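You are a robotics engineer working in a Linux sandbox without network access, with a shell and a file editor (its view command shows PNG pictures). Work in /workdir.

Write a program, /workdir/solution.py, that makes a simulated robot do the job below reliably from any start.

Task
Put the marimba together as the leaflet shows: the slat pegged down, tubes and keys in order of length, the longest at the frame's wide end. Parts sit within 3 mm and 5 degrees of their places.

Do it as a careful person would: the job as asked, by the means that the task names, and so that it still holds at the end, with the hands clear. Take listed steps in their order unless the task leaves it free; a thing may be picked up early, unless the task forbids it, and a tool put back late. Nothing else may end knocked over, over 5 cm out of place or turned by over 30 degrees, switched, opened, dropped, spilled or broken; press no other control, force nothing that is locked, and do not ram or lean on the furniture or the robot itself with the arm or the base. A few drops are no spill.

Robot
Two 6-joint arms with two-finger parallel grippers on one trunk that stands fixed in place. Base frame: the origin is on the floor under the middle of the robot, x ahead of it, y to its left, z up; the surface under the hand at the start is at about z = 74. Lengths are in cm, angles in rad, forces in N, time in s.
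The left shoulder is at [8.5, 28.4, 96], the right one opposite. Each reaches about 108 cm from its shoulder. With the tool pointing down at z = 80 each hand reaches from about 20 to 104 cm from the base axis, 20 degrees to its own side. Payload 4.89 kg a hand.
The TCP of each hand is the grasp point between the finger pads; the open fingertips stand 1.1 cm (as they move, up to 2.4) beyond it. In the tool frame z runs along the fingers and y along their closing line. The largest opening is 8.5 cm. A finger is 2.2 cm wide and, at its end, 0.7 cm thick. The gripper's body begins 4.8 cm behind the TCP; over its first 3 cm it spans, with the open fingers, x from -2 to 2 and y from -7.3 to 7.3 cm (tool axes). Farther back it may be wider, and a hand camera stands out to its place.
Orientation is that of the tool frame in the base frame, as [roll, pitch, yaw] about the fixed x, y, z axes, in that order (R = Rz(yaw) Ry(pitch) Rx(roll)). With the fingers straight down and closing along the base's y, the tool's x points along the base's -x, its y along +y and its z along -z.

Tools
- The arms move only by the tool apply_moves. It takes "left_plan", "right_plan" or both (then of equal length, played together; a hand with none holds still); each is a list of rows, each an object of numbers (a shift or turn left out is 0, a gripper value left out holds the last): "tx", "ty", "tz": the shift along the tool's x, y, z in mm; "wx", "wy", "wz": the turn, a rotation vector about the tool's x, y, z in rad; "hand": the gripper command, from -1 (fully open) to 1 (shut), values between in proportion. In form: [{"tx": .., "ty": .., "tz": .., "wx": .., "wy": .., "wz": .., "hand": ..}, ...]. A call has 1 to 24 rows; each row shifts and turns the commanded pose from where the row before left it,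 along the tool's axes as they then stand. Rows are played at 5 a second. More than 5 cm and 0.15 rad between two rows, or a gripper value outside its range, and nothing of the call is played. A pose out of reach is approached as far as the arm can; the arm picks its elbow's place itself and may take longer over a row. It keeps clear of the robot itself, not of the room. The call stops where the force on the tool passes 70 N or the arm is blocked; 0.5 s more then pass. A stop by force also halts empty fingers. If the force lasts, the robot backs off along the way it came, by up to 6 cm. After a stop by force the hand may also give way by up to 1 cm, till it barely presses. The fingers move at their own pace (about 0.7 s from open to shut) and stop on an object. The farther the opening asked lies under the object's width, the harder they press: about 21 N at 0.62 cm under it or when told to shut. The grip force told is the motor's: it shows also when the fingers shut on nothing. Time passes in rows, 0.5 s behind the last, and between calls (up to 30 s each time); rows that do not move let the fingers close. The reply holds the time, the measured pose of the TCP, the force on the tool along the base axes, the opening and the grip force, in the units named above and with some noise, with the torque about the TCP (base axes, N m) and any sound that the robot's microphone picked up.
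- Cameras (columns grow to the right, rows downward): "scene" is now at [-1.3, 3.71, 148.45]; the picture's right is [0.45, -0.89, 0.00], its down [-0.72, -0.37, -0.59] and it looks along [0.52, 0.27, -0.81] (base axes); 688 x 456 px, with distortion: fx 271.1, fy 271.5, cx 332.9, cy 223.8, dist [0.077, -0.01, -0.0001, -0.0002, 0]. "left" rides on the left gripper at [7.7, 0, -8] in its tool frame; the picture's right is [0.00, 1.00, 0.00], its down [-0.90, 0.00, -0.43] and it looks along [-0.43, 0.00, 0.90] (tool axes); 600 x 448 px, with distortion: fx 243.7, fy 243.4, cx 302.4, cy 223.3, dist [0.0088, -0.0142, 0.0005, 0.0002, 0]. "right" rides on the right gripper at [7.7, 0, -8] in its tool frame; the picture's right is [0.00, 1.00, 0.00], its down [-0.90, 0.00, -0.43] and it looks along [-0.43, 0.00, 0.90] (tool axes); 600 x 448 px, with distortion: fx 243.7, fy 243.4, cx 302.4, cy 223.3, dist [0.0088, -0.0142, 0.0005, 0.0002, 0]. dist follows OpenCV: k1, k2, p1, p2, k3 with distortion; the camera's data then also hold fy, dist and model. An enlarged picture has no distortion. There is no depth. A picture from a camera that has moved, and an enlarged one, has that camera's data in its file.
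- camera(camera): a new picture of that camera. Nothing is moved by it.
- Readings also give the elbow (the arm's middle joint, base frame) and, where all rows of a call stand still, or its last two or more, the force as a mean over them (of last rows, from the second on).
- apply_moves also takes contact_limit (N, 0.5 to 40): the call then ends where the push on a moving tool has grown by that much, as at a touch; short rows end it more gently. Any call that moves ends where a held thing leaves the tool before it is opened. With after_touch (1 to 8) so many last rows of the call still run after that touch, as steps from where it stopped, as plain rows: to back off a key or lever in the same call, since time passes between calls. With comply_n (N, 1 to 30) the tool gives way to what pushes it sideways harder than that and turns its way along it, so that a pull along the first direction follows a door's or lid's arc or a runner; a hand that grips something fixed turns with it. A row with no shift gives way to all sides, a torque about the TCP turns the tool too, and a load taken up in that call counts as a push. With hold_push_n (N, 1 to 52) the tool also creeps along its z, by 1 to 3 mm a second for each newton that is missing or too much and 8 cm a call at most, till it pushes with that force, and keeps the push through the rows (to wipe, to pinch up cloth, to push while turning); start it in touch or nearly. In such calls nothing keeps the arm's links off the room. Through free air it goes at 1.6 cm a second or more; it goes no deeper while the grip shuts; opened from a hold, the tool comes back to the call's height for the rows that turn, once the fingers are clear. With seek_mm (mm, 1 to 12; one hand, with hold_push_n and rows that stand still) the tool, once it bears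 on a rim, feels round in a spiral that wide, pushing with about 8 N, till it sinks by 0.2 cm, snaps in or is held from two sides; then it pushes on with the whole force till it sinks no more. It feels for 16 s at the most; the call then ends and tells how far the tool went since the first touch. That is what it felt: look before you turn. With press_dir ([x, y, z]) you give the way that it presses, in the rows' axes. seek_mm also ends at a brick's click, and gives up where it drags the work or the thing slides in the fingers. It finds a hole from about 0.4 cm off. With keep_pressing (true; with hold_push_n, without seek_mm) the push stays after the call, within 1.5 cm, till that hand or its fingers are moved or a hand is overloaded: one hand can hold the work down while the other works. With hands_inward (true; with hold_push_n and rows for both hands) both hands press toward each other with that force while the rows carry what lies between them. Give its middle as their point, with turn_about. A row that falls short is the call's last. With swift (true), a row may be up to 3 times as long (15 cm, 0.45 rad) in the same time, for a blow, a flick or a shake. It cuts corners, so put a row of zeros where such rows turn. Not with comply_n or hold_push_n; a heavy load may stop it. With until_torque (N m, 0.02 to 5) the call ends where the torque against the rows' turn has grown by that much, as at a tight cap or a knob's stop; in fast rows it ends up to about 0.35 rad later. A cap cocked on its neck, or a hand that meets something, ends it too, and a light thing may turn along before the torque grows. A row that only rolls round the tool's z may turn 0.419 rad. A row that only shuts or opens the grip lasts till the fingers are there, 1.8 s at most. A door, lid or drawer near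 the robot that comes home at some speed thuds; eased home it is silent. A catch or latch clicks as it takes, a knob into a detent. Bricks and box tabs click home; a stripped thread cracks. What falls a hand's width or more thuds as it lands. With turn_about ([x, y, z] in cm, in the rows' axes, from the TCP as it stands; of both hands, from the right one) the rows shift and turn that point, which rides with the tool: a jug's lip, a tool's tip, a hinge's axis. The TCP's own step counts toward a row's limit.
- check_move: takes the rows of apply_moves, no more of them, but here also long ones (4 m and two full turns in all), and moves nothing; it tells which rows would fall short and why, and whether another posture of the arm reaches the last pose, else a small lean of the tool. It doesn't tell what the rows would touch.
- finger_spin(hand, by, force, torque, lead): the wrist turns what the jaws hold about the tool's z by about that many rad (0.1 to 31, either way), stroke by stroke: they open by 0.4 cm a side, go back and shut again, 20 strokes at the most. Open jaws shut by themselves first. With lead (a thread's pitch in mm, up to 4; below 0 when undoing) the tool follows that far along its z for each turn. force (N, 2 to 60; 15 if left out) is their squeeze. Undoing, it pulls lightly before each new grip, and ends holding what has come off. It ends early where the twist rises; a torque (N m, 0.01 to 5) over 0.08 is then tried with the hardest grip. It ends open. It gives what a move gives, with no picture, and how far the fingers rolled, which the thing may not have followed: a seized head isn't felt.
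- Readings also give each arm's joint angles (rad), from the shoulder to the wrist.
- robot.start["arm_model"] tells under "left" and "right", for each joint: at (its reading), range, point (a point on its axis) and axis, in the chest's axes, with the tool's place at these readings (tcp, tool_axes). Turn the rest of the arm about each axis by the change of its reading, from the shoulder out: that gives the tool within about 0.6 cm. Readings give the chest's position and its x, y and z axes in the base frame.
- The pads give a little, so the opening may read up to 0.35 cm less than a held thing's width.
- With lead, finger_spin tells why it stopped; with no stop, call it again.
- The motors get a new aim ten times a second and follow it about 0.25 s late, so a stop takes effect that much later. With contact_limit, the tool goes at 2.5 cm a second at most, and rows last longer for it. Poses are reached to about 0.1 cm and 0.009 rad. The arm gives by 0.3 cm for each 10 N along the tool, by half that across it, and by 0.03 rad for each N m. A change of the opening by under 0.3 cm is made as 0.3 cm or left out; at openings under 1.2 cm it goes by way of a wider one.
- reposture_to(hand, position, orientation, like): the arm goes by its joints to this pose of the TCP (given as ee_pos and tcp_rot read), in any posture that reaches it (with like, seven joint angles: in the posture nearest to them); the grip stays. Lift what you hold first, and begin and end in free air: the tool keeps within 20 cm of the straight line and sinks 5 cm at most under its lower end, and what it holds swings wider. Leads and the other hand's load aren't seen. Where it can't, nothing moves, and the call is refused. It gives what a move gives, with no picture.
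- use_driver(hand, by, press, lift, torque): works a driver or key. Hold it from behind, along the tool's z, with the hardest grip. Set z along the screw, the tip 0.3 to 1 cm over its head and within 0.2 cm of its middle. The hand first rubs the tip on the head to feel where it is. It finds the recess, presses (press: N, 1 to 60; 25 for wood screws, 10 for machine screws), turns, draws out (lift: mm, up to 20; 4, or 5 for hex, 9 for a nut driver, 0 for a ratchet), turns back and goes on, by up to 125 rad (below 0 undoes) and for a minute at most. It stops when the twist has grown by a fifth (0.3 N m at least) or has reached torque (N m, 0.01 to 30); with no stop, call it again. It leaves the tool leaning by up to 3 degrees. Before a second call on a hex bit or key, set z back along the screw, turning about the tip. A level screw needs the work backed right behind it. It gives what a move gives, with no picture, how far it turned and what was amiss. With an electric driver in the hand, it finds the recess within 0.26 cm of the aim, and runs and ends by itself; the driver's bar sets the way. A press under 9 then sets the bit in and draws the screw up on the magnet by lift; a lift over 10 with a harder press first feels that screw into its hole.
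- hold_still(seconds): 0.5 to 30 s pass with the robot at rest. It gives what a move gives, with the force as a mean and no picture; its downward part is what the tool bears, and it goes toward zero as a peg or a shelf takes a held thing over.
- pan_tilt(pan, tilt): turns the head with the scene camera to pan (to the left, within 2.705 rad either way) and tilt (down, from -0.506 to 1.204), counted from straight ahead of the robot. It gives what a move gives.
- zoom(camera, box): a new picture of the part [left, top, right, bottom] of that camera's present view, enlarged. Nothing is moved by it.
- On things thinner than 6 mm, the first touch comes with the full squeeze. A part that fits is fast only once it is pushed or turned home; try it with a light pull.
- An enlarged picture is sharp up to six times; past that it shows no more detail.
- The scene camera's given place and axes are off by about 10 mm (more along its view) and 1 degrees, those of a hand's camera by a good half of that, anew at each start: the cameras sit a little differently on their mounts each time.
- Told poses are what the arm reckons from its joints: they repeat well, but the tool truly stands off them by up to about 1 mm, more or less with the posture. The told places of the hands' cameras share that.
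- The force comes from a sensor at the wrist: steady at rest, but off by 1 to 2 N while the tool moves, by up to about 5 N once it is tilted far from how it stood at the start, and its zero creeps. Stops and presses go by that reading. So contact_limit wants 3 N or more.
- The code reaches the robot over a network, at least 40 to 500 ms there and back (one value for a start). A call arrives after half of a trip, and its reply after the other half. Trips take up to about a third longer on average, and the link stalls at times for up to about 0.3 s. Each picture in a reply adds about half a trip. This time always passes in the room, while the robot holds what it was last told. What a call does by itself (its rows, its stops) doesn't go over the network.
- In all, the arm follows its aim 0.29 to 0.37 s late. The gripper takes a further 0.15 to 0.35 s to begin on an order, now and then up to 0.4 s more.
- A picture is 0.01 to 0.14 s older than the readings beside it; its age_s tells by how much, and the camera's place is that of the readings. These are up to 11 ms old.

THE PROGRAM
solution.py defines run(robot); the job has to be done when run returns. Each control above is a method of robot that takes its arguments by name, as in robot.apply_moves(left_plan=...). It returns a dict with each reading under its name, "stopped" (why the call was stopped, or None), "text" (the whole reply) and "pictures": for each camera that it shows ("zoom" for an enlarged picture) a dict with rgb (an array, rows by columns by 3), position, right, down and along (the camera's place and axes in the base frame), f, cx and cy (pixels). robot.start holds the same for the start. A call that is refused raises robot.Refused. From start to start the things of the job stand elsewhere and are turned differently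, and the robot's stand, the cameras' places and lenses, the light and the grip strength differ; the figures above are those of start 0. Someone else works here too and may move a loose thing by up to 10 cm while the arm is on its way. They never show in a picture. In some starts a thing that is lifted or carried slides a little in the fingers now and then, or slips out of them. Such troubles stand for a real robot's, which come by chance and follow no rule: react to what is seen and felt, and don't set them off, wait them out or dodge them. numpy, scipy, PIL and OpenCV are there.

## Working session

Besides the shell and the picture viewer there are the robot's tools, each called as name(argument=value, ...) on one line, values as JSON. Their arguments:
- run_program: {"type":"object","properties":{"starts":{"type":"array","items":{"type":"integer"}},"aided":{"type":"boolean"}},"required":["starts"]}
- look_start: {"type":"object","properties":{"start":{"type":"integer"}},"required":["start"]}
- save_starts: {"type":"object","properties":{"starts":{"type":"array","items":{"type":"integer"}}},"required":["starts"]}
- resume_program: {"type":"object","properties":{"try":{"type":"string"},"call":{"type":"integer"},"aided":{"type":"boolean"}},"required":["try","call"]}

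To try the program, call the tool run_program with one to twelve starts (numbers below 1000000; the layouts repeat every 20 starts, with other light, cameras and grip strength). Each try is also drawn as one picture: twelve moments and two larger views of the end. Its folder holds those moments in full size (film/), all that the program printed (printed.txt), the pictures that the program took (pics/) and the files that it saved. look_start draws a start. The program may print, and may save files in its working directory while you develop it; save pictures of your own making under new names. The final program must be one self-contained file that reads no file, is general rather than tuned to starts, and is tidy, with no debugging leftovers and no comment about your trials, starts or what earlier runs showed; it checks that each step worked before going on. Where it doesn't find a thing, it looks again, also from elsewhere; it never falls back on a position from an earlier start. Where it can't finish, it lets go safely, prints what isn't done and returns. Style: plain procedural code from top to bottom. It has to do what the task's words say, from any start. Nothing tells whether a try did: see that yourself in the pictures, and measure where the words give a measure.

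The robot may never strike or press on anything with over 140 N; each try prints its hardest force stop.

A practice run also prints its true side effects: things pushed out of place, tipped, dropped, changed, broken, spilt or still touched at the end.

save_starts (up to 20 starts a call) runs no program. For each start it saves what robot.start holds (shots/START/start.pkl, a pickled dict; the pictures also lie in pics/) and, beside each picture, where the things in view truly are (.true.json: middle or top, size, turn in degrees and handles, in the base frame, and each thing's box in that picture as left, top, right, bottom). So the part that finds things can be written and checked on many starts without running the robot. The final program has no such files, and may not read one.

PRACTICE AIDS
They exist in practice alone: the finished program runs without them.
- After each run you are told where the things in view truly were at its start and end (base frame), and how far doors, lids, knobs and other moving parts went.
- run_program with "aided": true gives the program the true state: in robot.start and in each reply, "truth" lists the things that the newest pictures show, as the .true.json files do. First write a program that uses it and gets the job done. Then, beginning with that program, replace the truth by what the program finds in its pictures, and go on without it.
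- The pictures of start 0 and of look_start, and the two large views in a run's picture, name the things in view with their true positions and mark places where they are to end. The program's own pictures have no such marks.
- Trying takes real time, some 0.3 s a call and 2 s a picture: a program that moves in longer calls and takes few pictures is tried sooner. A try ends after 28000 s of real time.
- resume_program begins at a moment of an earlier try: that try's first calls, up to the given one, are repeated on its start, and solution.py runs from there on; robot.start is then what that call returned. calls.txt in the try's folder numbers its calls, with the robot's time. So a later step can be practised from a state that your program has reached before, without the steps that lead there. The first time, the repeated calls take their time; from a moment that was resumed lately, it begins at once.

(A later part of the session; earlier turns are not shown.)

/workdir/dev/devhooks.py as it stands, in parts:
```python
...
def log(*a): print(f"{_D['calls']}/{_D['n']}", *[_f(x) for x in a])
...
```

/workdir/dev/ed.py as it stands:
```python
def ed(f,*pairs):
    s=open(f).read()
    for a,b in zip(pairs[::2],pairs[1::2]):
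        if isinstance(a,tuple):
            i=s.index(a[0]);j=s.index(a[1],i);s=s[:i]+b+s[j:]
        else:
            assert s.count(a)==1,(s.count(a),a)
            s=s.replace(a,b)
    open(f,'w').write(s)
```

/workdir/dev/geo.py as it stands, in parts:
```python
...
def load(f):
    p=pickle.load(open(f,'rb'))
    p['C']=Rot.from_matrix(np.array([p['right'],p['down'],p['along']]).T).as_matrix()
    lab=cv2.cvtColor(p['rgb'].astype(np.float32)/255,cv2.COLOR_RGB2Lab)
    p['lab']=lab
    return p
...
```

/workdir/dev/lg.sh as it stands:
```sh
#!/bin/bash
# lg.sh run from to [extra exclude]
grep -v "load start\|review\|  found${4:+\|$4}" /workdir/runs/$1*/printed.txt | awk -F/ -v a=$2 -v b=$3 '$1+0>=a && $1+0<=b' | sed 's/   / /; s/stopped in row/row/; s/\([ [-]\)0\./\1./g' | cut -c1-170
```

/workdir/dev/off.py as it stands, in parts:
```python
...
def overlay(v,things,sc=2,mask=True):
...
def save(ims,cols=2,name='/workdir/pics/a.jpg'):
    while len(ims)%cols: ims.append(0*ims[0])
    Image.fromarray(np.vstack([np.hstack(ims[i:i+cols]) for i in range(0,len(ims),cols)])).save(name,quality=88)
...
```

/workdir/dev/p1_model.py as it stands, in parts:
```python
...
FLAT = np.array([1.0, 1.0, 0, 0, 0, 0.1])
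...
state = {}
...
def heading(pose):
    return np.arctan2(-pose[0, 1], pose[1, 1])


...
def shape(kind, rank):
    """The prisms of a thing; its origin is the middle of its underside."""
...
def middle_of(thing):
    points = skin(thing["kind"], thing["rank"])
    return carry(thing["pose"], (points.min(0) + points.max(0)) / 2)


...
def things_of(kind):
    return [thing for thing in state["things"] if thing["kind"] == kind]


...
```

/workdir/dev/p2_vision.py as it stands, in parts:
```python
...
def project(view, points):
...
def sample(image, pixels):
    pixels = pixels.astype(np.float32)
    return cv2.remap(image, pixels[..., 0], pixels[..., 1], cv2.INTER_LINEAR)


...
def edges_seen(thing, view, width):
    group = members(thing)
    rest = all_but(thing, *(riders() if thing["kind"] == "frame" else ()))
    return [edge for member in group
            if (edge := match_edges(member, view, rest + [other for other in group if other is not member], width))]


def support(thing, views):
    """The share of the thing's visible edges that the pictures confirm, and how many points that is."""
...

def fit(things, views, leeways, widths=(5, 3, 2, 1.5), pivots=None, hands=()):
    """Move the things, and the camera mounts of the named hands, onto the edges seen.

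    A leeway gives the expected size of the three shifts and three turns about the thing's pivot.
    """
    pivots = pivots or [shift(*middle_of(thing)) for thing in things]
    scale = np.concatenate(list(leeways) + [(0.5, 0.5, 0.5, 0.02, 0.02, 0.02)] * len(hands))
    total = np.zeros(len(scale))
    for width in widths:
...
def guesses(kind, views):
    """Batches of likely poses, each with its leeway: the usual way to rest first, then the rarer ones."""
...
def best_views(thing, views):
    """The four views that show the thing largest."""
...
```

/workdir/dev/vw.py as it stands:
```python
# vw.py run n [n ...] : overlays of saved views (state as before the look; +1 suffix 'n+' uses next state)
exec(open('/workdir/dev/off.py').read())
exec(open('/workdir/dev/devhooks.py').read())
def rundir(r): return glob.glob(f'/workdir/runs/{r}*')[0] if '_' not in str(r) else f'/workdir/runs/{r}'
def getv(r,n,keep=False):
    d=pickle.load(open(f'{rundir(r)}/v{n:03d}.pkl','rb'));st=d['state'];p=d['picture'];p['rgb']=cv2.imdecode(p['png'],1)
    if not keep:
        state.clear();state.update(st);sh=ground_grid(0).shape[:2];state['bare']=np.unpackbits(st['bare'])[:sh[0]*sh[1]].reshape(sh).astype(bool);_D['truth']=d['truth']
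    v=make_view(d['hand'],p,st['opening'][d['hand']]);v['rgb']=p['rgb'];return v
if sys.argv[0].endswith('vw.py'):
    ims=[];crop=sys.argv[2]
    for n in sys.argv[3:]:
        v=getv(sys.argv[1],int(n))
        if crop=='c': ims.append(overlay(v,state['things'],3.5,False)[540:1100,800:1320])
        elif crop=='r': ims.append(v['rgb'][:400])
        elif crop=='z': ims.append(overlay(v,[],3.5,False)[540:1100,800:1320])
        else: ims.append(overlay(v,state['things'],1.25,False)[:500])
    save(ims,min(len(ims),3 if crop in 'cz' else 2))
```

run_program(starts=[13,17,11,0,1,3,4,6], aided=true)

```text
start 13: the program ran to its end; ended at 1124 s after 506 calls; force stops 0; side effects: none; picture: runs/015_start13/film.png
truly, at the start (base frame, cm): marimba frame middle [46.6, 28.5, 81.7], turned -79.0 degrees; tube slat middle [26.2, 30.7, 74.4], turned -91.0 degrees; slat peg middle [33.4, -3.6, 76.1], turned -162.0 degrees; slat peg middle [43.2, -17.7, 76.1], turned -82.0 degrees; longest bamboo tube middle [30.2, 2.4, 79.8], turned 136.0 degrees; longest marimba key middle [50.2, 68.1, 74.5], turned -4.0 degrees; second longest bamboo tube middle [34.6, 81.2, 79.3], turned 86.0 degrees; second longest marimba key middle [38.4, 64.1, 74.5], turned -2.0 degrees; third longest bamboo tube middle [37.6, 3.1, 78.9], turned -87.0 degrees; third longest marimba key middle [59.3, 67.8, 74.5], turned 170.0 degrees; middle bamboo tube middle [24.2, 54.0, 78.4], turned 73.0 degrees; middle marimba key middle [51.5, -3.5, 74.5], turned 0.0 degrees; third shortest bamboo tube middle [27.2, -13.0, 78.0], turned 114.0 degrees; third shortest marimba key middle [43.7, 61.8, 74.5], turned 0.0 degrees; second shortest bamboo tube middle [28.5, 71.9,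 77.5], turned 58.0 degrees; second shortest marimba key middle [69.2, 2.5, 74.5], turned 73.0 degrees
truly, at the end (base frame, cm): marimba frame middle [46.6, 28.5, 81.7], turned -79.0 degrees; tube slat middle [46.6, 28.6, 84.9], turned 101.0 degrees; slat peg middle [50.1, 10.5, 84.9], turned 59.0 degrees; slat peg middle [43.1, 46.6, 84.9], turned -11.0 degrees; longest bamboo tube middle [43.9, 42.7, 81.4], turned -78.0 degrees; longest marimba key middle [43.8, 42.7, 88.2], turned -79.0 degrees; second longest bamboo tube middle [44.7, 38.0, 81.8], turned 112.0 degrees; second longest marimba key middle [44.8, 37.9, 88.2], turned -79.0 degrees; third longest bamboo tube middle [45.7, 33.4, 82.3], turned -89.0 degrees; third longest marimba key middle [45.7, 33.3, 88.2], turned 101.0 degrees; middle bamboo tube middle [46.5, 28.7, 82.7], turned 100.0 degrees; middle marimba key middle [46.5, 28.5, 88.2], turned 101.0 degrees; third shortest bamboo tube middle [47.6, 24.0, 83.2], turned 34.0 degrees; third shortest marimba key middle [47.5, 23.9, 88.2], turned -79.0 degrees; second shortest bamboo tube middle [48.5, 19.2, 83.6], turned -65.0 degrees; second shortest marimba key middle [48.4, 19.1, 88.2], turned 101.0 degrees

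start 17: the program ran to its end; ended at 902 s after 389 calls; force stops 0; side effects: none; picture: runs/015_start17/film.png
truly, at the start (base frame, cm): marimba frame middle [60.4, 15.2, 81.7], turned -86.0 degrees; tube slat middle [44.3, 15.8, 74.4], turned -95.0 degrees; slat peg middle [45.0, -9.4, 76.1], turned 6.0 degrees; slat peg middle [39.6, -29.2, 74.8], turned 89.0 degrees; longest bamboo tube middle [38.1, -10.1, 79.8], turned 91.0 degrees; longest marimba key middle [60.8, 51.2, 74.5], turned 5.0 degrees; second longest bamboo tube middle [38.7, 62.5, 79.3], turned -30.0 degrees; second longest marimba key middle [47.0, 50.8, 74.5], turned 4.0 degrees; third longest bamboo tube middle [49.7, -9.9, 78.9], turned 10.0 degrees; third longest marimba key middle [86.3, 36.6, 74.5], turned 84.0 degrees; middle bamboo tube middle [39.1, 41.2, 78.4], turned -98.0 degrees; middle marimba key middle [62.1, -22.6, 74.5], turned 0.0 degrees; third shortest bamboo tube middle [39.4, -25.2, 78.0], turned -120.0 degrees; third shortest marimba key middle [53.4, 48.6, 74.5], turned -8.0 degrees; second shortest bamboo tube middle [40.7, 52.5, 77.5], turned -81.0 degrees; second shortest marimba key middle [74.2, -16.1, 74.5], turned 6.0 degrees
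truly, at the end (base frame, cm): marimba frame middle [60.4, 15.2, 81.7], turned -86.0 degrees; tube slat middle [60.3, 15.3, 84.9], turned 94.0 degrees; slat peg middle [59.2, 33.6, 84.9], turned -168.0 degrees; slat peg middle [61.6, -3.1, 84.9], turned 128.0 degrees; longest bamboo tube middle [59.4, 29.7, 81.4], turned 49.0 degrees; second longest bamboo tube middle [59.7, 25.0, 81.8], turned 166.0 degrees; third longest bamboo tube middle [60.0, 20.1, 82.3], turned -1.0 degrees; third longest marimba key middle [86.3, 36.6, 74.5], turned 84.0 degrees; middle bamboo tube middle [60.4, 15.3, 82.7], turned 175.0 degrees; middle marimba key middle [62.1, -22.6, 74.5], turned 0.0 degrees; third shortest bamboo tube middle [39.4, -25.2, 78.0], turned -120.0 degrees; second shortest marimba key middle [74.2, -16.1, 74.5], turned 6.0 degrees; shortest bamboo tube middle [45.0, -17.2, 77.1], turned 172.0 degrees; shortest marimba key middle [57.2, -19.9, 74.5], turned 1.0 degrees

start 11: the program ran to its end; ended at 329 s after 137 calls; force stops 0; side effects: none; picture: runs/015_start11/film.png
truly, at the start (base frame, cm): marimba frame middle [56.4, 13.9, 81.7], turned -85.0 degrees; tube slat middle [38.2, 13.9, 74.4], turned -92.0 degrees; slat peg middle [48.1, -25.8, 76.3], turned -78.0 degrees; slat peg middle [37.6, -32.1, 74.8], turned -76.0 degrees; longest bamboo tube middle [43.7, -15.2, 79.8], turned 9.0 degrees; longest marimba key middle [60.6, 52.1, 74.5], turned 176.0 degrees; second longest bamboo tube middle [40.7, 66.6, 79.3], turned 172.0 degrees; second longest marimba key middle [49.0, 51.6, 74.5], turned 1.0 degrees; third longest bamboo tube middle [49.6, -12.9, 78.9], turned 173.0 degrees; third longest marimba key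 middle [72.4, 46.5, 74.5], turned 47.0 degrees; middle bamboo tube middle [39.8, 38.4, 78.4], turned -23.0 degrees; middle marimba key middle [61.6, -18.2, 74.5], turned 2.0 degrees; third shortest bamboo tube middle [42.1, -22.3, 78.0], turned -156.0 degrees; third shortest marimba key middle [54.1, 49.2, 74.5], turned 0.0 degrees; second shortest bamboo tube middle [40.4, 46.2, 77.5], turned -31.0 degrees; second shortest marimba key middle [77.2, -9.2, 74.5], turned 84.0 degrees
truly, at the end (base frame, cm): marimba frame middle [56.4, 13.9, 81.7], turned -85.0 degrees; tube slat middle [56.4, 13.9, 84.9], turned -86.0 degrees; slat peg middle [55.0, 32.3, 84.9], turned -57.0 degrees; slat peg middle [37.6, -32.1, 74.8], turned -76.0 degrees; longest bamboo tube middle [43.7, -15.2, 79.8], turned 9.0 degrees; longest marimba key middle [60.6, 52.1, 74.5], turned 176.0 degrees; second longest bamboo tube middle [40.7, 66.6, 79.3], turned 172.0 degrees; second longest marimba key middle [49.0, 51.6, 74.5], turned 1.0 degrees; third longest bamboo tube middle [49.6, -12.9, 78.9], turned 173.0 degrees; third longest marimba key middle [72.4, 46.5, 74.5], turned 47.0 degrees; middle bamboo tube middle [39.8, 38.4, 78.4], turned -23.0 degrees; middle marimba key middle [61.6, -18.2, 74.5], turned 2.0 degrees; third shortest bamboo tube middle [42.1, -22.3, 78.0], turned -156.0 degrees; third shortest marimba key middle [54.1, 49.2, 74.5], turned 0.0 degrees; second shortest bamboo tube middle [40.4, 46.2, 77.5], turned -31.0 degrees; second shortest marimba key middle [77.2, -9.2, 74.5], turned 84.0 degrees

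start 0: the program ran to its end; ended at 1261 s after 646 calls; force stops 0; side effects: none; picture: runs/015_start0/film.png
truly, at the start (base frame, cm): marimba frame middle [52.3, 31.2, 81.7], turned -93.0 degrees; tube slat middle [34.4, 30.5, 74.4], turned 98.0 degrees; slat peg middle [44.7, -1.3, 76.1], turned -43.0 degrees; slat peg middle [45.9, -17.7, 76.1], turned -175.0 degrees; longest bamboo tube middle [33.1, 6.5, 79.8], turned 118.0 degrees; longest marimba key middle [56.8, 63.9, 74.5], turned -2.0 degrees; second longest bamboo tube middle [38.7, 80.8, 79.3], turned -167.0 degrees; second longest marimba key middle [41.1, 64.7, 74.5], turned 177.0 degrees; third longest bamboo tube middle [42.2, 6.1, 78.9], turned 126.0 degrees; third longest marimba key middle [72.0, 68.2, 74.5], turned 133.0 degrees; middle bamboo tube middle [33.7, 59.3, 78.4], turned 33.0 degrees; middle marimba key middle [56.2, -5.8, 74.5], turned -8.0 degrees; third shortest bamboo tube middle [35.8, -2.9, 78.0], turned 136.0 degrees; third shortest marimba key middle [48.0, 64.6, 74.5], turned 170.0 degrees; second shortest bamboo tube middle [35.0, 67.5, 77.5], turned -102.0 degrees; second shortest marimba key middle [66.1, 0.3, 74.5], turned -17.0 degrees
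truly, at the end (base frame, cm): marimba frame middle [52.2, 31.2, 81.7], turned -93.0 degrees; tube slat middle [52.1, 31.3, 84.9], turned -93.0 degrees; slat peg middle [51.2, 12.9, 84.9], turned 32.0 degrees; slat peg middle [53.1, 49.6, 84.9], turned -103.0 degrees; longest bamboo tube middle [52.8, 45.7, 81.4], turned -128.0 degrees; longest marimba key middle [52.8, 45.6, 88.2], turned -93.0 degrees; second longest bamboo tube middle [52.5, 40.9, 81.8], turned -139.0 degrees; second longest marimba key middle [52.6, 40.8, 88.2], turned 87.0 degrees; third longest bamboo tube middle [52.3, 36.2, 82.3], turned 165.0 degrees; third longest marimba key middle [52.4, 36.0, 88.2], turned 87.0 degrees; middle marimba key middle [52.2, 31.3, 88.2], turned 87.0 degrees; third shortest bamboo tube middle [51.8, 26.5, 83.2], turned -122.0 degrees; third shortest marimba key middle [51.9, 26.4, 88.2], turned 87.0 degrees; second shortest bamboo tube middle [51.6, 21.7, 83.6], turned 135.0 degrees; second shortest marimba key middle [51.6, 21.6, 88.2], turned 87.0 degrees; shortest bamboo tube middle [51.3, 16.9, 84.1], turned -97.0 degrees

start 1: the program ran to its end; ended at 1444 s after 623 calls; force stops 0; side effects: none; picture: runs/015_start1/film.png
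truly, at the start (base frame, cm): marimba frame middle [56.1, 20.6, 81.7], turned -89.0 degrees; tube slat middle [37.7, 18.9, 74.4], turned -79.0 degrees; slat peg middle [46.3, -20.3, 76.3], turned 77.0 degrees; slat peg middle [50.4, -25.6, 76.1], turned -45.0 degrees; longest bamboo tube middle [35.5, -5.4, 79.8], turned 26.0 degrees; longest marimba key middle [55.3, 53.0, 74.5], turned -177.0 degrees; second longest marimba key middle [43.2, 57.6, 74.5], turned -9.0 degrees; third longest bamboo tube middle [43.7, -4.9, 78.9], turned -92.0 degrees; third longest marimba key middle [69.4, 54.4, 74.5], turned 147.0 degrees; middle bamboo tube middle [36.1, 48.6, 78.4], turned -168.0 degrees; middle marimba key middle [55.3, -12.2, 74.5], turned 1.0 degrees; third shortest bamboo tube middle [38.2, -16.5, 78.0], turned 17.0 degrees; third shortest marimba key middle [50.0, 51.2, 74.5], turned 1.0 degrees; second shortest bamboo tube middle [30.8, 56.9, 77.5], turned 19.0 degrees; second shortest marimba key middle [64.5, -15.4, 74.5], turned -169.0 degrees; shortest bamboo tube middle [35.6, -22.8, 77.1], turned -12.0 degrees
truly, at the end (base frame, cm): marimba frame middle [56.1, 20.6, 81.7], turned -89.0 degrees; tube slat middle [56.1, 20.6, 84.9], turned -89.0 degrees; slat peg middle [55.7, 39.0, 84.9], turned 138.0 degrees; slat peg middle [56.4, 2.2, 84.9], turned 3.0 degrees; longest bamboo tube middle [55.8, 35.0, 81.4], turned 163.0 degrees; longest marimba key middle [55.8, 35.0, 88.2], turned 91.0 degrees; second longest bamboo tube middle [55.9, 30.2, 81.8], turned 91.0 degrees; second longest marimba key middle [55.9, 30.3, 88.2], turned -89.0 degrees; third longest bamboo tube middle [56.0, 25.4, 82.3], turned -107.0 degrees; third longest marimba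 key middle [56.0, 25.4, 88.2], turned 91.0 degrees; middle bamboo tube middle [56.1, 20.7, 82.7], turned 87.0 degrees; middle marimba key middle [56.1, 20.6, 88.2], turned 91.0 degrees; third shortest bamboo tube middle [56.2, 15.9, 83.2], turned 61.0 degrees; third shortest marimba key middle [56.2, 15.8, 88.2], turned 91.0 degrees; second shortest bamboo tube middle [56.2, 10.9, 83.6], turned 26.0 degrees; second shortest marimba key middle [56.3, 11.0, 88.2], turned -89.0 degrees

start 3: the program ran to its end; ended at 770 s after 312 calls; force stops 0; side effects: none; picture: runs/015_start3/film.png
truly, at the start (base frame, cm): marimba frame middle [50.2, 11.4, 81.7], turned -93.0 degrees; tube slat middle [35.4, 16.4, 74.4], turned -87.0 degrees; slat peg middle [30.4, -21.9, 76.1], turned 92.0 degrees; slat peg middle [34.7, -31.3, 76.1], turned 154.0 degrees; longest bamboo tube middle [32.6, -9.3, 79.8], turned -73.0 degrees; longest marimba key middle [58.6, 45.7, 74.5], turned -14.0 degrees; second longest bamboo tube middle [37.8, 57.2, 79.3], turned 70.0 degrees; second longest marimba key middle [43.5, 44.0, 74.5], turned 0.0 degrees; third longest bamboo tube middle [42.9, -15.5, 78.9], turned -148.0 degrees; third longest marimba key middle [72.1, 44.0, 74.5], turned 14.0 degrees; middle bamboo tube middle [34.3, 43.1, 78.4], turned 163.0 degrees; middle marimba key middle [56.0, -20.3, 74.5], turned 8.0 degrees; third shortest bamboo tube middle [27.4, -27.8, 78.0], turned 52.0 degrees; third shortest marimba key middle [49.8, 45.0, 74.5], turned 5.0 degrees; second shortest bamboo tube middle [37.9, 50.0, 77.5], turned 39.0 degrees; second shortest marimba key middle [64.0, -25.0, 74.5], turned 173.0 degrees
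truly, at the end (base frame, cm): marimba frame middle [50.2, 11.4, 81.7], turned -93.0 degrees; tube slat middle [50.3, 11.4, 84.9], turned -92.0 degrees; slat peg middle [49.4, -6.9, 84.9], turned 44.0 degrees; slat peg middle [51.1, 29.8, 84.9], turned -36.0 degrees; longest bamboo tube middle [50.9, 25.8, 81.4], turned -121.0 degrees; longest marimba key middle [58.6, 45.7, 74.5], turned -14.0 degrees; second longest bamboo tube middle [50.6, 21.0, 81.8], turned -67.0 degrees; third longest bamboo tube middle [50.5, 16.2, 82.3], turned -121.0 degrees; third longest marimba key middle [72.1, 44.0, 74.5], turned 14.0 degrees; middle bamboo tube middle [50.3, 11.4, 82.7], turned 77.0 degrees; middle marimba key middle [56.0, -20.3, 74.5], turned 8.0 degrees; third shortest bamboo tube middle [27.4, -27.8, 78.0], turned 52.0 degrees; second shortest marimba key middle [64.0, -25.0, 74.5], turned 173.0 degrees; shortest bamboo tube middle [36.4, -19.7, 77.1], turned -108.0 degrees; shortest marimba key middle [49.6, -21.1, 74.5], turned 5.0 degrees

start 4: the program ran to its end; ended at 1332 s after 562 calls; force stops 0; side effects: none; picture: runs/015_start4/film.png
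truly, at the start (base frame, cm): marimba frame middle [54.0, 24.3, 81.7], turned -91.0 degrees; tube slat middle [36.9, 24.5, 74.4], turned -89.0 degrees; slat peg middle [35.1, -14.5, 76.1], turned 52.0 degrees; slat peg middle [45.9, -21.3, 76.1], turned -19.0 degrees; longest bamboo tube middle [32.6, -0.8, 79.8], turned 0.0 degrees; longest marimba key middle [55.6, 63.7, 74.5], turned 1.0 degrees; second longest bamboo tube middle [30.6, 61.8, 79.3], turned 159.0 degrees; second longest marimba key middle [38.0, 58.4, 74.5], turned 8.0 degrees; third longest bamboo tube middle [42.7, -4.2, 78.9], turned -87.0 degrees; third longest marimba key middle [65.9, 62.5, 74.5], turned -174.0 degrees; middle bamboo tube middle [31.3, 49.6, 78.4], turned -169.0 degrees; middle marimba key middle [57.0, -12.1, 74.5], turned -7.0 degrees; third shortest bamboo tube middle [38.3, -27.7, 78.0], turned 33.0 degrees; third shortest marimba key middle [45.4, 62.6, 74.5], turned -6.0 degrees; second shortest bamboo tube middle [30.1, 56.0, 77.5], turned -95.0 degrees; second shortest marimba key middle [70.7, -14.1, 74.5], turned -27.0 degrees
truly, at the end (base frame, cm): marimba frame middle [54.1, 24.3, 81.7], turned -91.0 degrees; tube slat middle [54.2, 24.2, 84.9], turned 89.0 degrees; slat peg middle [53.8, 5.9, 84.9], turned -57.0 degrees; slat peg middle [54.5, 42.6, 84.9], turned 41.0 degrees; longest bamboo tube middle [54.4, 38.6, 81.4], turned 126.0 degrees; longest marimba key middle [54.6, 38.7, 88.2], turned -91.0 degrees; second longest bamboo tube middle [54.4, 33.8, 81.8], turned -172.0 degrees; second longest marimba key middle [54.4, 33.8, 88.2], turned -91.0 degrees; third longest bamboo tube middle [54.2, 29.1, 82.3], turned -103.0 degrees; third longest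 marimba key middle [54.3, 29.0, 88.2], turned 89.0 degrees; middle bamboo tube middle [54.2, 24.2, 82.7], turned 55.0 degrees; middle marimba key middle [54.2, 24.2, 88.2], turned 89.0 degrees; third shortest bamboo tube middle [54.1, 19.4, 83.2], turned 94.0 degrees; third shortest marimba key middle [54.1, 19.4, 88.2], turned -91.0 degrees; second shortest bamboo tube middle [54.0, 14.7, 83.6], turned 143.0 degrees; second shortest marimba key middle [53.9, 14.7, 88.2], turned -91.0 degrees

start 6: the program ran to its end; ended at 1199 s after 559 calls; force stops 0; side effects: none; picture: runs/015_start6/film.png
truly, at the start (base frame, cm): marimba frame middle [52.0, 7.4, 81.7], turned -90.0 degrees; tube slat middle [34.6, 9.1, 74.4], turned -83.0 degrees; slat peg middle [44.1, -15.3, 76.1], turned 123.0 degrees; slat peg middle [45.7, -21.3, 76.1], turned -38.0 degrees; longest bamboo tube middle [31.1, -19.5, 79.8], turned -80.0 degrees; longest marimba key middle [54.8, 48.3, 74.5], turned -2.0 degrees; second longest bamboo tube middle [37.9, 53.6, 79.3], turned -144.0 degrees; second longest marimba key middle [44.4, 47.0, 74.5], turned 4.0 degrees; third longest bamboo tube middle [36.9, -17.9, 78.9], turned -109.0 degrees; third longest marimba key middle [64.0, 38.7, 74.5], turned 18.0 degrees; middle bamboo tube middle [37.4, 33.1, 78.4], turned -21.0 degrees; middle marimba key middle [56.5, -23.5, 74.5], turned 0.0 degrees; third shortest bamboo tube middle [40.2, -38.4, 78.0], turned 178.0 degrees; third shortest marimba key middle [49.8, 43.5, 74.5], turned 0.0 degrees; second shortest bamboo tube middle [35.0, 46.5, 77.5], turned 123.0 degrees; second shortest marimba key middle [68.1, -25.1, 74.5], turned 133.0 degrees
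truly, at the end (base frame, cm): marimba frame middle [51.8, 7.4, 81.7], turned -91.0 degrees; tube slat middle [51.8, 7.4, 84.9], turned -91.0 degrees; slat peg middle [51.6, -11.0, 84.9], turned 62.0 degrees; slat peg middle [51.9, 25.8, 84.9], turned 7.0 degrees; longest bamboo tube middle [51.9, 21.9, 81.4], turned -5.0 degrees; longest marimba key middle [51.9, 21.8, 88.2], turned -90.0 degrees; second longest bamboo tube middle [51.8, 17.1, 81.8], turned 82.0 degrees; second longest marimba key middle [51.8, 17.0, 88.2], turned -90.0 degrees; third longest bamboo tube middle [51.8, 12.2, 82.3], turned -65.0 degrees; third longest marimba key middle [52.0, 12.3, 88.2], turned 89.0 degrees; middle marimba key middle [51.8, 7.4, 88.2], turned -90.0 degrees; third shortest bamboo tube middle [51.6, 2.7, 83.2], turned -108.0 degrees; third shortest marimba key middle [51.7, 2.6, 88.2], turned -90.0 degrees; second shortest bamboo tube middle [51.6, -2.1, 83.6], turned 33.0 degrees; second shortest marimba key middle [51.7, -2.2, 88.2], turned 89.0 degrees; shortest bamboo tube middle [51.6, -6.9, 84.1], turned 42.0 degrees
```

```bash
cd /workdir/dev; cat > ev.sh <<'EOF'
#!/bin/bash
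# ev.sh RUN [max lines] : unusual events
for d in /workdir/runs/$1*; do echo "== $(basename $d)"; grep -a "STOP\|BUMP\|MOVED\|NOT SEATED\|EMPTY\|NO PLAN\|RESYNC\|seek\|pressed\|Stopped\|Error\|spot\]\|calibration\|search\|put together\|lower [0-9].*row" $d/printed.txt | sed 's/   / /; s/stopped in row/row/; s/\([ [-]\)0\./\1./g; s/; the commanded pose is now the measured one//; s/ (\(left\|right\) hand)//' | cut -c1-130 | head -${2:-14}; done
EOF
chmod +x ev.sh; ./ev.sh 015 13
```

```text
== 015_start0
176/38 lower .50 9.14 [-.20 -.20 1.30] row 2: 
180/39 lower 9.00 9.18 [-.30 .20 .60] row 17:
181/39 lower .50 9.18 [-.70 .00 1.10] row 3: 
186/40 lower 9.00 9.17 [-.40 .10 .70] row 17:
187/40 lower .50 9.16 [-.30 -.10 1.70] row 3: 
279/52 NOT SEATED tube 2 .92 .04 .28 .01 err[.08 .22 -.26]
348/62 RESYNC [-.06 .22 -.58]
425/78 NOT SEATED tube 2 .87 .02 .30 .02 err[.14 .08 -.27]
616/114 RESYNC [-.03 .58 .63]
The marimba is put together.
== 015_start1
34/15 search {'peg', 'block', 'key', 'slat', 'tube'} [56.08 20.69 33 0] [[] [] [] [] []]
68/23 MOVED [[tube 3]]
72/24 search {'tube'} [43.24 -7.90 33 0] [[3]]
74/25 search {'tube'} [48.24 -16.90 33 .80] [[3]]
77/26 search {'tube'} [48.24 1.10 33 -.80] [[3]]
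80/27 search {'tube'} [31.24 -7.90 33 0] [[3]]
83/28 search {'tube'} [44.08 68.69 33 0] [[]]
146/37 lower 2.05 2.45 [-.30 -.40 .50] row 13:
198/47 STOP left row 6: the held thing left the tool [32.57 68.02 88.91 1.04 .00] [32.32 67.92 88.95 1.04 .01] .00 [-.50 -.60 .20]
198/47 EMPTY HAND False
202/48 search {'tube'} [32.56 68.01 33 0] [[]]
277/63 RESYNC [-.20 -.18 -.55]
412/86 MOVED [[key 4]]
== 015_start11
34/15 search {'peg', 'tube', 'key', 'block', 'slat'} [56.42 13.99 33 0] [[] [] [] [] []]
97/27 NO PLAN the peg at the narrow end
99/28 search {'peg'} [47.12 26.78 33 0] [[]]
101/29 MOVED [[peg 0]]
103/30 search {'peg'} [44.87 30.23 33 0] [[]]
105/31 MOVED [[peg 0]]
107/32 search {'peg'} [43.76 31.33 33 0] [[]]
107/32 NO PLAN the peg at the narrow end
109/33 search {'peg'} [52.91 1.99 33 0] [[]]
112/34 MOVED [[peg 0]]
114/35 search {'peg'} [49.99 -3.02 33 0] [[]]
116/36 MOVED [[peg 0]]
118/37 search {'peg'} [49.40 -4.42 33 0] [[]]
== 015_start13
24/10 STOP right out of reach [32.83 30.09 96.34 -.11 .00] [32.39 29.68 96.00 -.00 .00] 8.51 [.10 -.60 .40]
506/104 RESYNC [.37 .38 .33]
The marimba is put together.
== 015_start17
34/15 search {'tube', 'slat', 'peg', 'block', 'key'} [60.39 15.28 33 0] [[5] [] [] [] []]
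36/16 search {'tube', 'slat', 'peg', 'block', 'key'} [65.39 6.28 33 .80] [[] [] [] [] []]
119/32 lower 2.05 2.62 [-.90 -.60 2.00] row 12
124/33 lower 2.05 2.65 [-.90 -.60 1.50] row 12
129/34 lower 2.05 2.62 [-1.20 -.70 2.10] row 11
136/35 lower 2.05 2.65 [-.90 -.40 2.60] row 11
142/36 lower 2.05 2.64 [-1.30 -.80 2.60] row 12
148/37 lower 2.05 2.64 [-1.30 -.50 2.90] row 11
156/38 lower 2.05 2.61 [-1.10 -.10 3.00] row 11
227/50 lower 8.10 8.25 [.90 -.30 1.20] row 17:
228/50 lower .50 8.22 [.60 -.40 .70] row 2: 
249/52 RESYNC [-.27 .60 -.11]
291/61 lower .50 6.35 [1.10 -.30 .30] row 3: 
== 015_start3
33/15 MOVED [[key 1]]
37/16 search {'key'} [43.51 44.03 33 0] [[]]
96/28 NOT SEATED peg 0 .75 .14 .60 .00 err[.23 -.11 .78]
101/28 pressed -.06
250/55 RESYNC [.32 -.38 -.34]
252/56 MOVED [[key 3]]
256/57 search {'key'} [56.17 -20.60 33 0] [[]]
258/58 MOVED [[key 3]]
262/59 search {'key'} [56.14 -20.45 33 0] [[]]
264/60 MOVED [[key 3]]
268/61 search {'key'} [56.17 -20.61 33 0] [[]]
270/62 MOVED [[key 3]]
274/63 search {'key'} [56.12 -20.37 33 0] [[]]
== 015_start4
109/30 seek -.00 None
115/31 RESYNC [-1.32 -.35 .28]
211/51 lower .50 6.49 [-.10 -.40 1.20] row 3: 
400/81 STOP left row 8: the held thing left the tool [65.49 61.45 94.00 1.62 .00] [54.37 29.05 94.21 -.02 .00] .00 [.00 -.50 -.10]
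400/81 EMPTY HAND False
404/82 search {'key'} [65.49 61.40 33 0] [[]]
413/84 STOP left row 6: the held thing left the tool [67.74 62.50 79.53 1.68 .00] [67.73 62.46 79.55 1.68 .00] .00 [.20 -1.10 .20]
413/84 EMPTY HAND False
418/85 search {'key'} [67.74 62.45 33 0] [[]]
505/102 STOP right row 5: the held thing left the tool [70.64 -13.97 79.47 1.09 .01] [70.39 -13.96 79.41 1.09 .01] .00 [.20 .30 -1
505/102 EMPTY HAND False
510/103 search {'key'} [70.61 -14.03 33 0] [[]]
The marimba is put together.
== 015_start6
33/15 search {'slat', 'tube', 'key', 'peg', 'block'} [51.98 7.52 33 0] [[] [1] [] [] []]
36/16 search {'slat', 'tube', 'key', 'peg', 'block'} [56.98 -1.48 33 .80] [[] [] [] [] []]
38/17 MOVED [[tube 5]]
42/18 search {'tube'} [36.42 35.70 33 0] [[]]
100/29 seek -.23 None
105/30 RESYNC [-.60 .40 .12]
179/42 MOVED [[tube 1]]
183/43 search {'tube'} [36.34 60.85 33 0] [[]]
202/47 lower 8.10 9.04 [.60 .20 .60] row 8: 
269/58 lower .50 6.51 [1.30 .40 1.10] row 2: 
324/65 RESYNC [.31 .50 .17]
497/101 RESYNC [.53 .19 .74]
The marimba is put together.
```

```bash
cd /workdir/dev; grep -a "  found" ../runs/015_start11/printed.txt | head -24 | cut -c1-90; ./lg.sh 015_start17 300 400 "hover\|  frame\|slat hole\|WORLD" | head -24; grep -a "^25[0-8]/" ../runs/015_start3/printed.txt | cut -c1-150;  python3 vw.py 015_start3 f 56 15; cp ../pics/a.jpg ../pics/b.jpg; python3 vw.py 015_start11 f 15 28
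```

```text
3/1   found frame 0 0.84 [55.99 13.09 81.07] 0.01 err[-0.41 -0.81 -0.63]
3/1   found slat 0 0.93 [37.77 13.09 73.96] 0.01 err[-0.43 -0.81 -0.44]
31/14   found tube 0 0.89 [43.69 -15.11 79.80] 0.00 err[-0.01 0.09 0.00]
31/14   found tube 1 0.90 [40.63 66.52 79.35] 0.00 err[-0.07 -0.08 0.05]
31/14   found tube 4 0.89 [42.10 -22.22 78.00] 0.00 err[-0.00 0.08 0.00]
31/14   found tube 6 0.86 [35.00 -10.28 77.10] 0.00 
31/14   found tube 2 0.85 [49.59 -12.86 78.90] 0.00 err[-0.01 0.04 0.00]
31/14   found tube 3 0.83 [39.76 38.34 78.45] 0.00 err[-0.04 -0.06 0.05]
31/14   found tube 5 0.82 [40.29 46.19 77.55] 0.00 err[-0.11 -0.01 0.05]
31/14   found block 0 0.99 [48.55 -27.86 75.38] 0.00 
31/14   found peg 0 0.99 [48.08 -25.69 76.42] 0.01 err[-0.02 0.11 0.12]
31/14   found key 2 0.96 [72.33 46.45 74.50] 0.00 err[-0.07 -0.05 0.00]
31/14   found key 0 0.94 [60.50 52.10 74.50] 0.00 err[-0.10 -0.00 0.00]
31/14   found key 1 0.97 [48.99 51.55 74.50] 0.00 err[-0.01 -0.05 0.00]
31/14   found key 4 0.93 [54.08 49.12 74.50] 0.00 err[-0.02 -0.08 0.00]
31/14   found key 3 0.97 [61.72 -18.11 74.50] 0.00 err[0.12 0.09 -0.00]
31/14   found key 6 0.90 [55.73 -16.81 74.50] 0.00 
31/14   found key 5 0.95 [77.21 -9.13 74.50] 0.00 err[0.01 0.07 0.00]
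34/15   found peg 0 0.63 [47.12 26.78 85.21] 0.20 err[-0.98 52.58 8.91]
99/28   found peg 0 0.90 [44.63 30.25 85.61] 0.10 err[-10.37 -2.05 0.71]
103/30   found peg 0 0.91 [43.90 31.22 85.71] 0.09 err[-11.10 -1.08 0.81]
107/32   found peg 0 0.82 [52.91 1.99 74.80] 1.57 err[-2.09 -30.31 -10.10]
109/33   found peg 0 0.77 [49.93 -2.90 85.99] 0.08 err[12.33 29.20 11.19]
114/35   found peg 0 0.89 [49.04 -4.60 85.72] 0.11 err[11.44 27.50 10.92]
302/63 lower 6.30 6.41 [1.00 -.50 .50] row 17 (left hand):
303/63 lower .50 .52 [.80 -.20 .80] None
304/63 lower -.15 -.07 [1.00 -.30 .90] row 8 (left hand): 
307/64 SEATED tube 3 .90 .02 .09 .00 err[.03 .02 -.01]
307/64 PLAN tube 4 right .56 4.50 [name kind rank seat] [39.33 -25.09 83.20 -.00 .00] [-.00 .00 9.20]
313/66 MOVED [[key 5]]
316/67 search {'key'} [73.77 -16.06 33 0] [[]]
316/67 PLAN tube 4 right .56 4.50 [name kind rank seat] [39.29 -25.11 83.20 -.00 .00] [-.00 .00 9.20]
321/69 MOVED [[key 5]]
324/70 search {'key'} [73.76 -16.03 33 0] [[]]
324/70 PLAN tube 4 right .56 4.50 [name kind rank seat] [39.28 -25.10 83.20 -.00 .00] [-.00 .00 9.20]
329/72 MOVED [[key 5]]
332/73 search {'key'} [73.90 -16.05 33 0] [[]]
332/73 PLAN tube 4 right .56 4.50 [name kind rank seat] [39.28 -25.10 83.20 -.00 .00] [-.00 .00 9.20]
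337/75 MOVED [[key 5]]
340/76 search {'key'} [73.90 -16.05 33 0] [[]]
340/76 PLAN tube 4 right .56 4.50 [name kind rank seat] [39.29 -25.09 83.20 -.00 .00] [-.00 .00 9.20]
345/78 MOVED [[key 5]]
348/79 search {'key'} [73.89 -16.08 33 0] [[]]
348/79 PLAN tube 4 right .56 4.50 [name kind rank seat] [39.31 -25.09 83.20 -.00 .00] [-.00 .00 9.20]
353/81 MOVED [[key 5]]
356/82 search {'key'} [73.70 -16.02 33 0] [[]]
356/82 PLAN tube 4 right .56 4.50 [name kind rank seat] [39.31 -25.10 83.20 -.00 .00] [-.00 .00 9.20]
361/84 MOVED [[key 5]]
250/55 RESYNC [0.32 -0.38 -0.34]
252/56   review tube 4 0.85 112 [-0.11 0.23 0.00] err[-0.01 0.18 0.00]
252/56   review key 3 0.29 67 [0.10 -0.36 0.00] err[0.17 -0.30 0.00]
252/56 MOVED [[key 3]]
256/57   found key 3 0.80 [56.04 -20.21 74.50] 0.00 err[0.04 0.09 -0.00]
256/57 search {'key'} [56.17 -20.60 33 0] [[]]
256/57 WORLD f0(50.3,11.4) t5(37.9,50.0) t4(27.4,-27.6) t6(36.5,-19.6) b0(44.0,-28.4) k5(64.0,-25.0) k2(72.1,44.1) k4(49.8,45.1) k0(58.6,45.8) k6(49.7
256/57 PLAN tube 4 right 1.34 4.50 [name kind rank seat] [27.62 -27.62 83.20 -0.00 0.20] [-1.60 0.00 9.06]
258/58   review tube 4 0.82 113 [-0.02 -0.04 0.00] err[-0.03 0.15 0.00]
258/58   review key 3 0.29 67 [0.10 -0.24 0.00] err[0.14 -0.15 -0.00]
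258/58 MOVED [[key 3]]
```

View /workdir/pics/b.jpg

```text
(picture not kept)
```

View /workdir/pics/a.jpg

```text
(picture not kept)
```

```bash
cd /workdir/dev; cat > t7.py <<'EOF'
exec(open('/workdir/dev/vw.py').read())
r='015_start11'
getv(r,15); vs=[getv(r,n,True) for n in range(1,15)]
ims=[]
def crop(v,pt,n=30):
    q=project(v,np.array(pt,float)).astype(int)
    if not(n<q[0]<600-n and n<q[1]<448-n): return
    s=np.s_[q[1]-n:q[1]+n,q[0]-n:q[0]+n]
    m=np.dstack([v['maps'][k][s] for k in ('red','paint','table')])*255
    ims.append(cv2.resize(np.vstack([v['rgb'][s],m.astype(np.uint8)]),None,fx=3,fy=3))
    l=np.log(cv2.GaussianBlur(v['rgb'].astype(np.float32),(0,0),.7)+6)[q[1],q[0]]; w=state['white'][v['hand']][0]
    print(q,v['rgb'][q[1],q[0]],l[0]-l[1]-w[0],l[1]-l[2]-w[1])
for v in vs: crop(v,(37.6,-32.1,74.8))
for n,pt in ((28,(44.63,30.25,86.5)),(32,(52.9,2,74.8)),(35,(49.04,-4.6,86.6))): crop(getv(r,n,True),pt)
save(ims,len(ims))
for b,(batch,lee) in enumerate(guesses('peg',vs)):
    for g in list(filter(is_new,batch))[:4]:
        c=best_views(g,vs);m=middle_of(g);fit([g],c,[lee],(8,6,4,2.5,1.5));print(b,m,middle_of(g),heading(g['pose']),support(g,c))
EOF
python3 t7.py
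```

```text
[153 353] [29 26 20] 0.022665786743163913 0.009098348617553459
[158 354] [24 22 19] -0.03768979072570819 -0.09517416000366238
[186 109] [123  59  51] 0.6247512245178221 -0.07495602607727078
[321  62] [156  67  57] 0.6780516052246092 -0.06679662704467801
[327 153] [129  88  68] 0.28984098434448224 0.04621988296508764
[133 208] [124  78  55] 0.3530052185058592 0.12712293624877904
[296 169] [114  71  49] 0.33547462463378885 0.11376586914062473
0 [ 38.9 -31.3  76.2] [ 39.09 -31.75  75.92] -0.006739298045165032 (0.5791851512184685, 155)
0 [ 36.5 -32.8  76.2] [ 36.85 -32.7   76.08] 0.0011432673598085058 (0.29206538118871955, 143)
0 [ 36.2 -31.   76.2] [ 36.31 -30.9   76.14] 0.0023249231608643683 (0.17994288814765555, 142)
0 [ 95.3 -39.1  76.2] [ 94.96 -38.92  76.18] -3.708112373002468e-05 (0.1318842770911752, 125)
1 [ 37.69 -32.11  74.8 ] [ 37.66 -32.08  74.8 ] 3.1133723041919676 (0.5147557118469552, 160)
1 [36.11 -0.39 74.8 ] [36.22  0.67 74.8 ] 1.3716928786175333 (0.07171471394943695, 243)
1 [36.41 13.71 74.8 ] [36.58 13.38 74.8 ] 1.4526697089370861 (0.050534471439006336, 276)
1 [39.89  9.49 74.8 ] [39.66  9.68 74.8 ] -1.6752905167096404 (0.05904912790461321, 258)
2 [ 40.1 -32.8  86.1] [ 39.84 -32.77  85.72] -0.011913507289101032 (0.15461151941821683, 147)
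2 [ 38.3 -33.1  86.1] [ 38.34 -32.66  86.74] 0.020390156632392346 (0.11682789048747506, 146)
2 [ 38.3 -26.5  86.1] [ 37.86 -26.4   85.8 ] 0.013745119734986834 (0.21536422144331246, 158)
2 [ 36.5 -26.8  86.1] [ 36.91 -26.29  86.77] 0.03597193916215728 (0.1616567281000959, 168)
3 [ 38.63 -32.99  85.7 ] [ 38.82 -32.73  84.52] 0.28085564724988565 (0.1810123761927462, 159)
3 [ 36.53 -27.59  85.7 ] [ 36.91 -27.52  85.49] 0.33817664832689853 (0.21098524826536477, 181)
3 [ 47.  -26.2  85.7] [ 47.   -26.08  84.82] -1.4780232012880838 (0.16286607207872944, 205)
3 [ 78.41 -20.51  85.7 ] [ 78.42 -20.71  85.03] -1.4648122741375733 (0.0984987881617484, 320)
```

View /workdir/pics/a.jpg

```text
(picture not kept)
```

```bash
cd /workdir/dev; python3 - <<'EOF'
from ed import ed
ed('p2_vision.py','def fit(things,','''def colour_share(thing, views, name):
    """How much of what the pictures show just inside the thing's outline looks like the named material."""
    inside = [sample(view["maps"][name], (edge["pixel"] - 2 * edge["normal"])[None])[0][~edge["hole"]]
              for view in views for edge in edges_seen(thing, view, 2.0)[:1]]
    return float(np.concatenate(inside + [[0]]).mean())


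def fit(things,''')
EOF
cat > t8.py <<'EOF'
exec(open('/workdir/dev/vw.py').read())
r='015_start11'
getv(r,15); vs=[getv(r,n,True) for n in range(1,15)]
print([q for q in pickle.load(open(rundir(r)+'/v012.pkl','rb'))['truth'] if q['name']=='slat peg'])
g=list(guesses('peg',vs))[1][0][0]; c=best_views(g,vs);fit([g],c,[FLAT*(1,1,0,0,0,3)],(8,6,4,2.5,1.5))
ims=[]
for v in c:
    print(support(g,[v]),colour_share(g,[v],'red')); q=(project(v,middle_of(g))*6).astype(int)
    im=overlay(v,[g],6,False)[q[1]-150:q[1]+150,q[0]-150:q[0]+150]
    if im.shape[:2]==(300,300): ims.append(im)
for r,n,k in (('015_start3',56,3),('015_start17',66,5),('015_start3',15,1),('015_start1',23,-3)):
    v=getv(r,n); g=[t for t in things_of('key' if k>0 else 'tube') if t['rank']==abs(k)][0]
    print(r,support(g,[v]),colour_share(g,[v],'table')); q=np.clip((project(v,middle_of(g))*2.5).astype(int),150,(1350,970))
    ims.append(overlay(v,[g],2.5,True)[q[1]-150:q[1]+150,q[0]-150:q[0]+150])
save(ims,4)
EOF
python3 t8.py
```

```text
[{'name': 'slat peg', 'centre': [48.1, -25.8, 76.3], 'size': [1.6, 1.6, 4.2], 'yaw': -78.0, 'tilt': 0, 'foot_top_z': [74.2, 78.4]}, {'name': 'slat peg', 'centre': [37.6, -32.1, 74.8], 'size': [1.6, 1.6, 4.2], 'yaw': -76.0, 'tilt': 90, 'foot_top_z': [73.8, 75.7]}]
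(0.0, 0) 0.0
(0.0, 0) 0.0
(0.5103134641926728, 81) 0.6242424510532945
(0.5192785810557616, 79) 0.591353960847482
015_start3 (0.2685309519154695, 64) 0.0
015_start17 (0.00732894305005131, 49) 0.0
015_start3 (0.2320019683361972, 69) 0.29897650087805233
015_start1 (0.025893627425532174, 118) 0.9405694177438473
```

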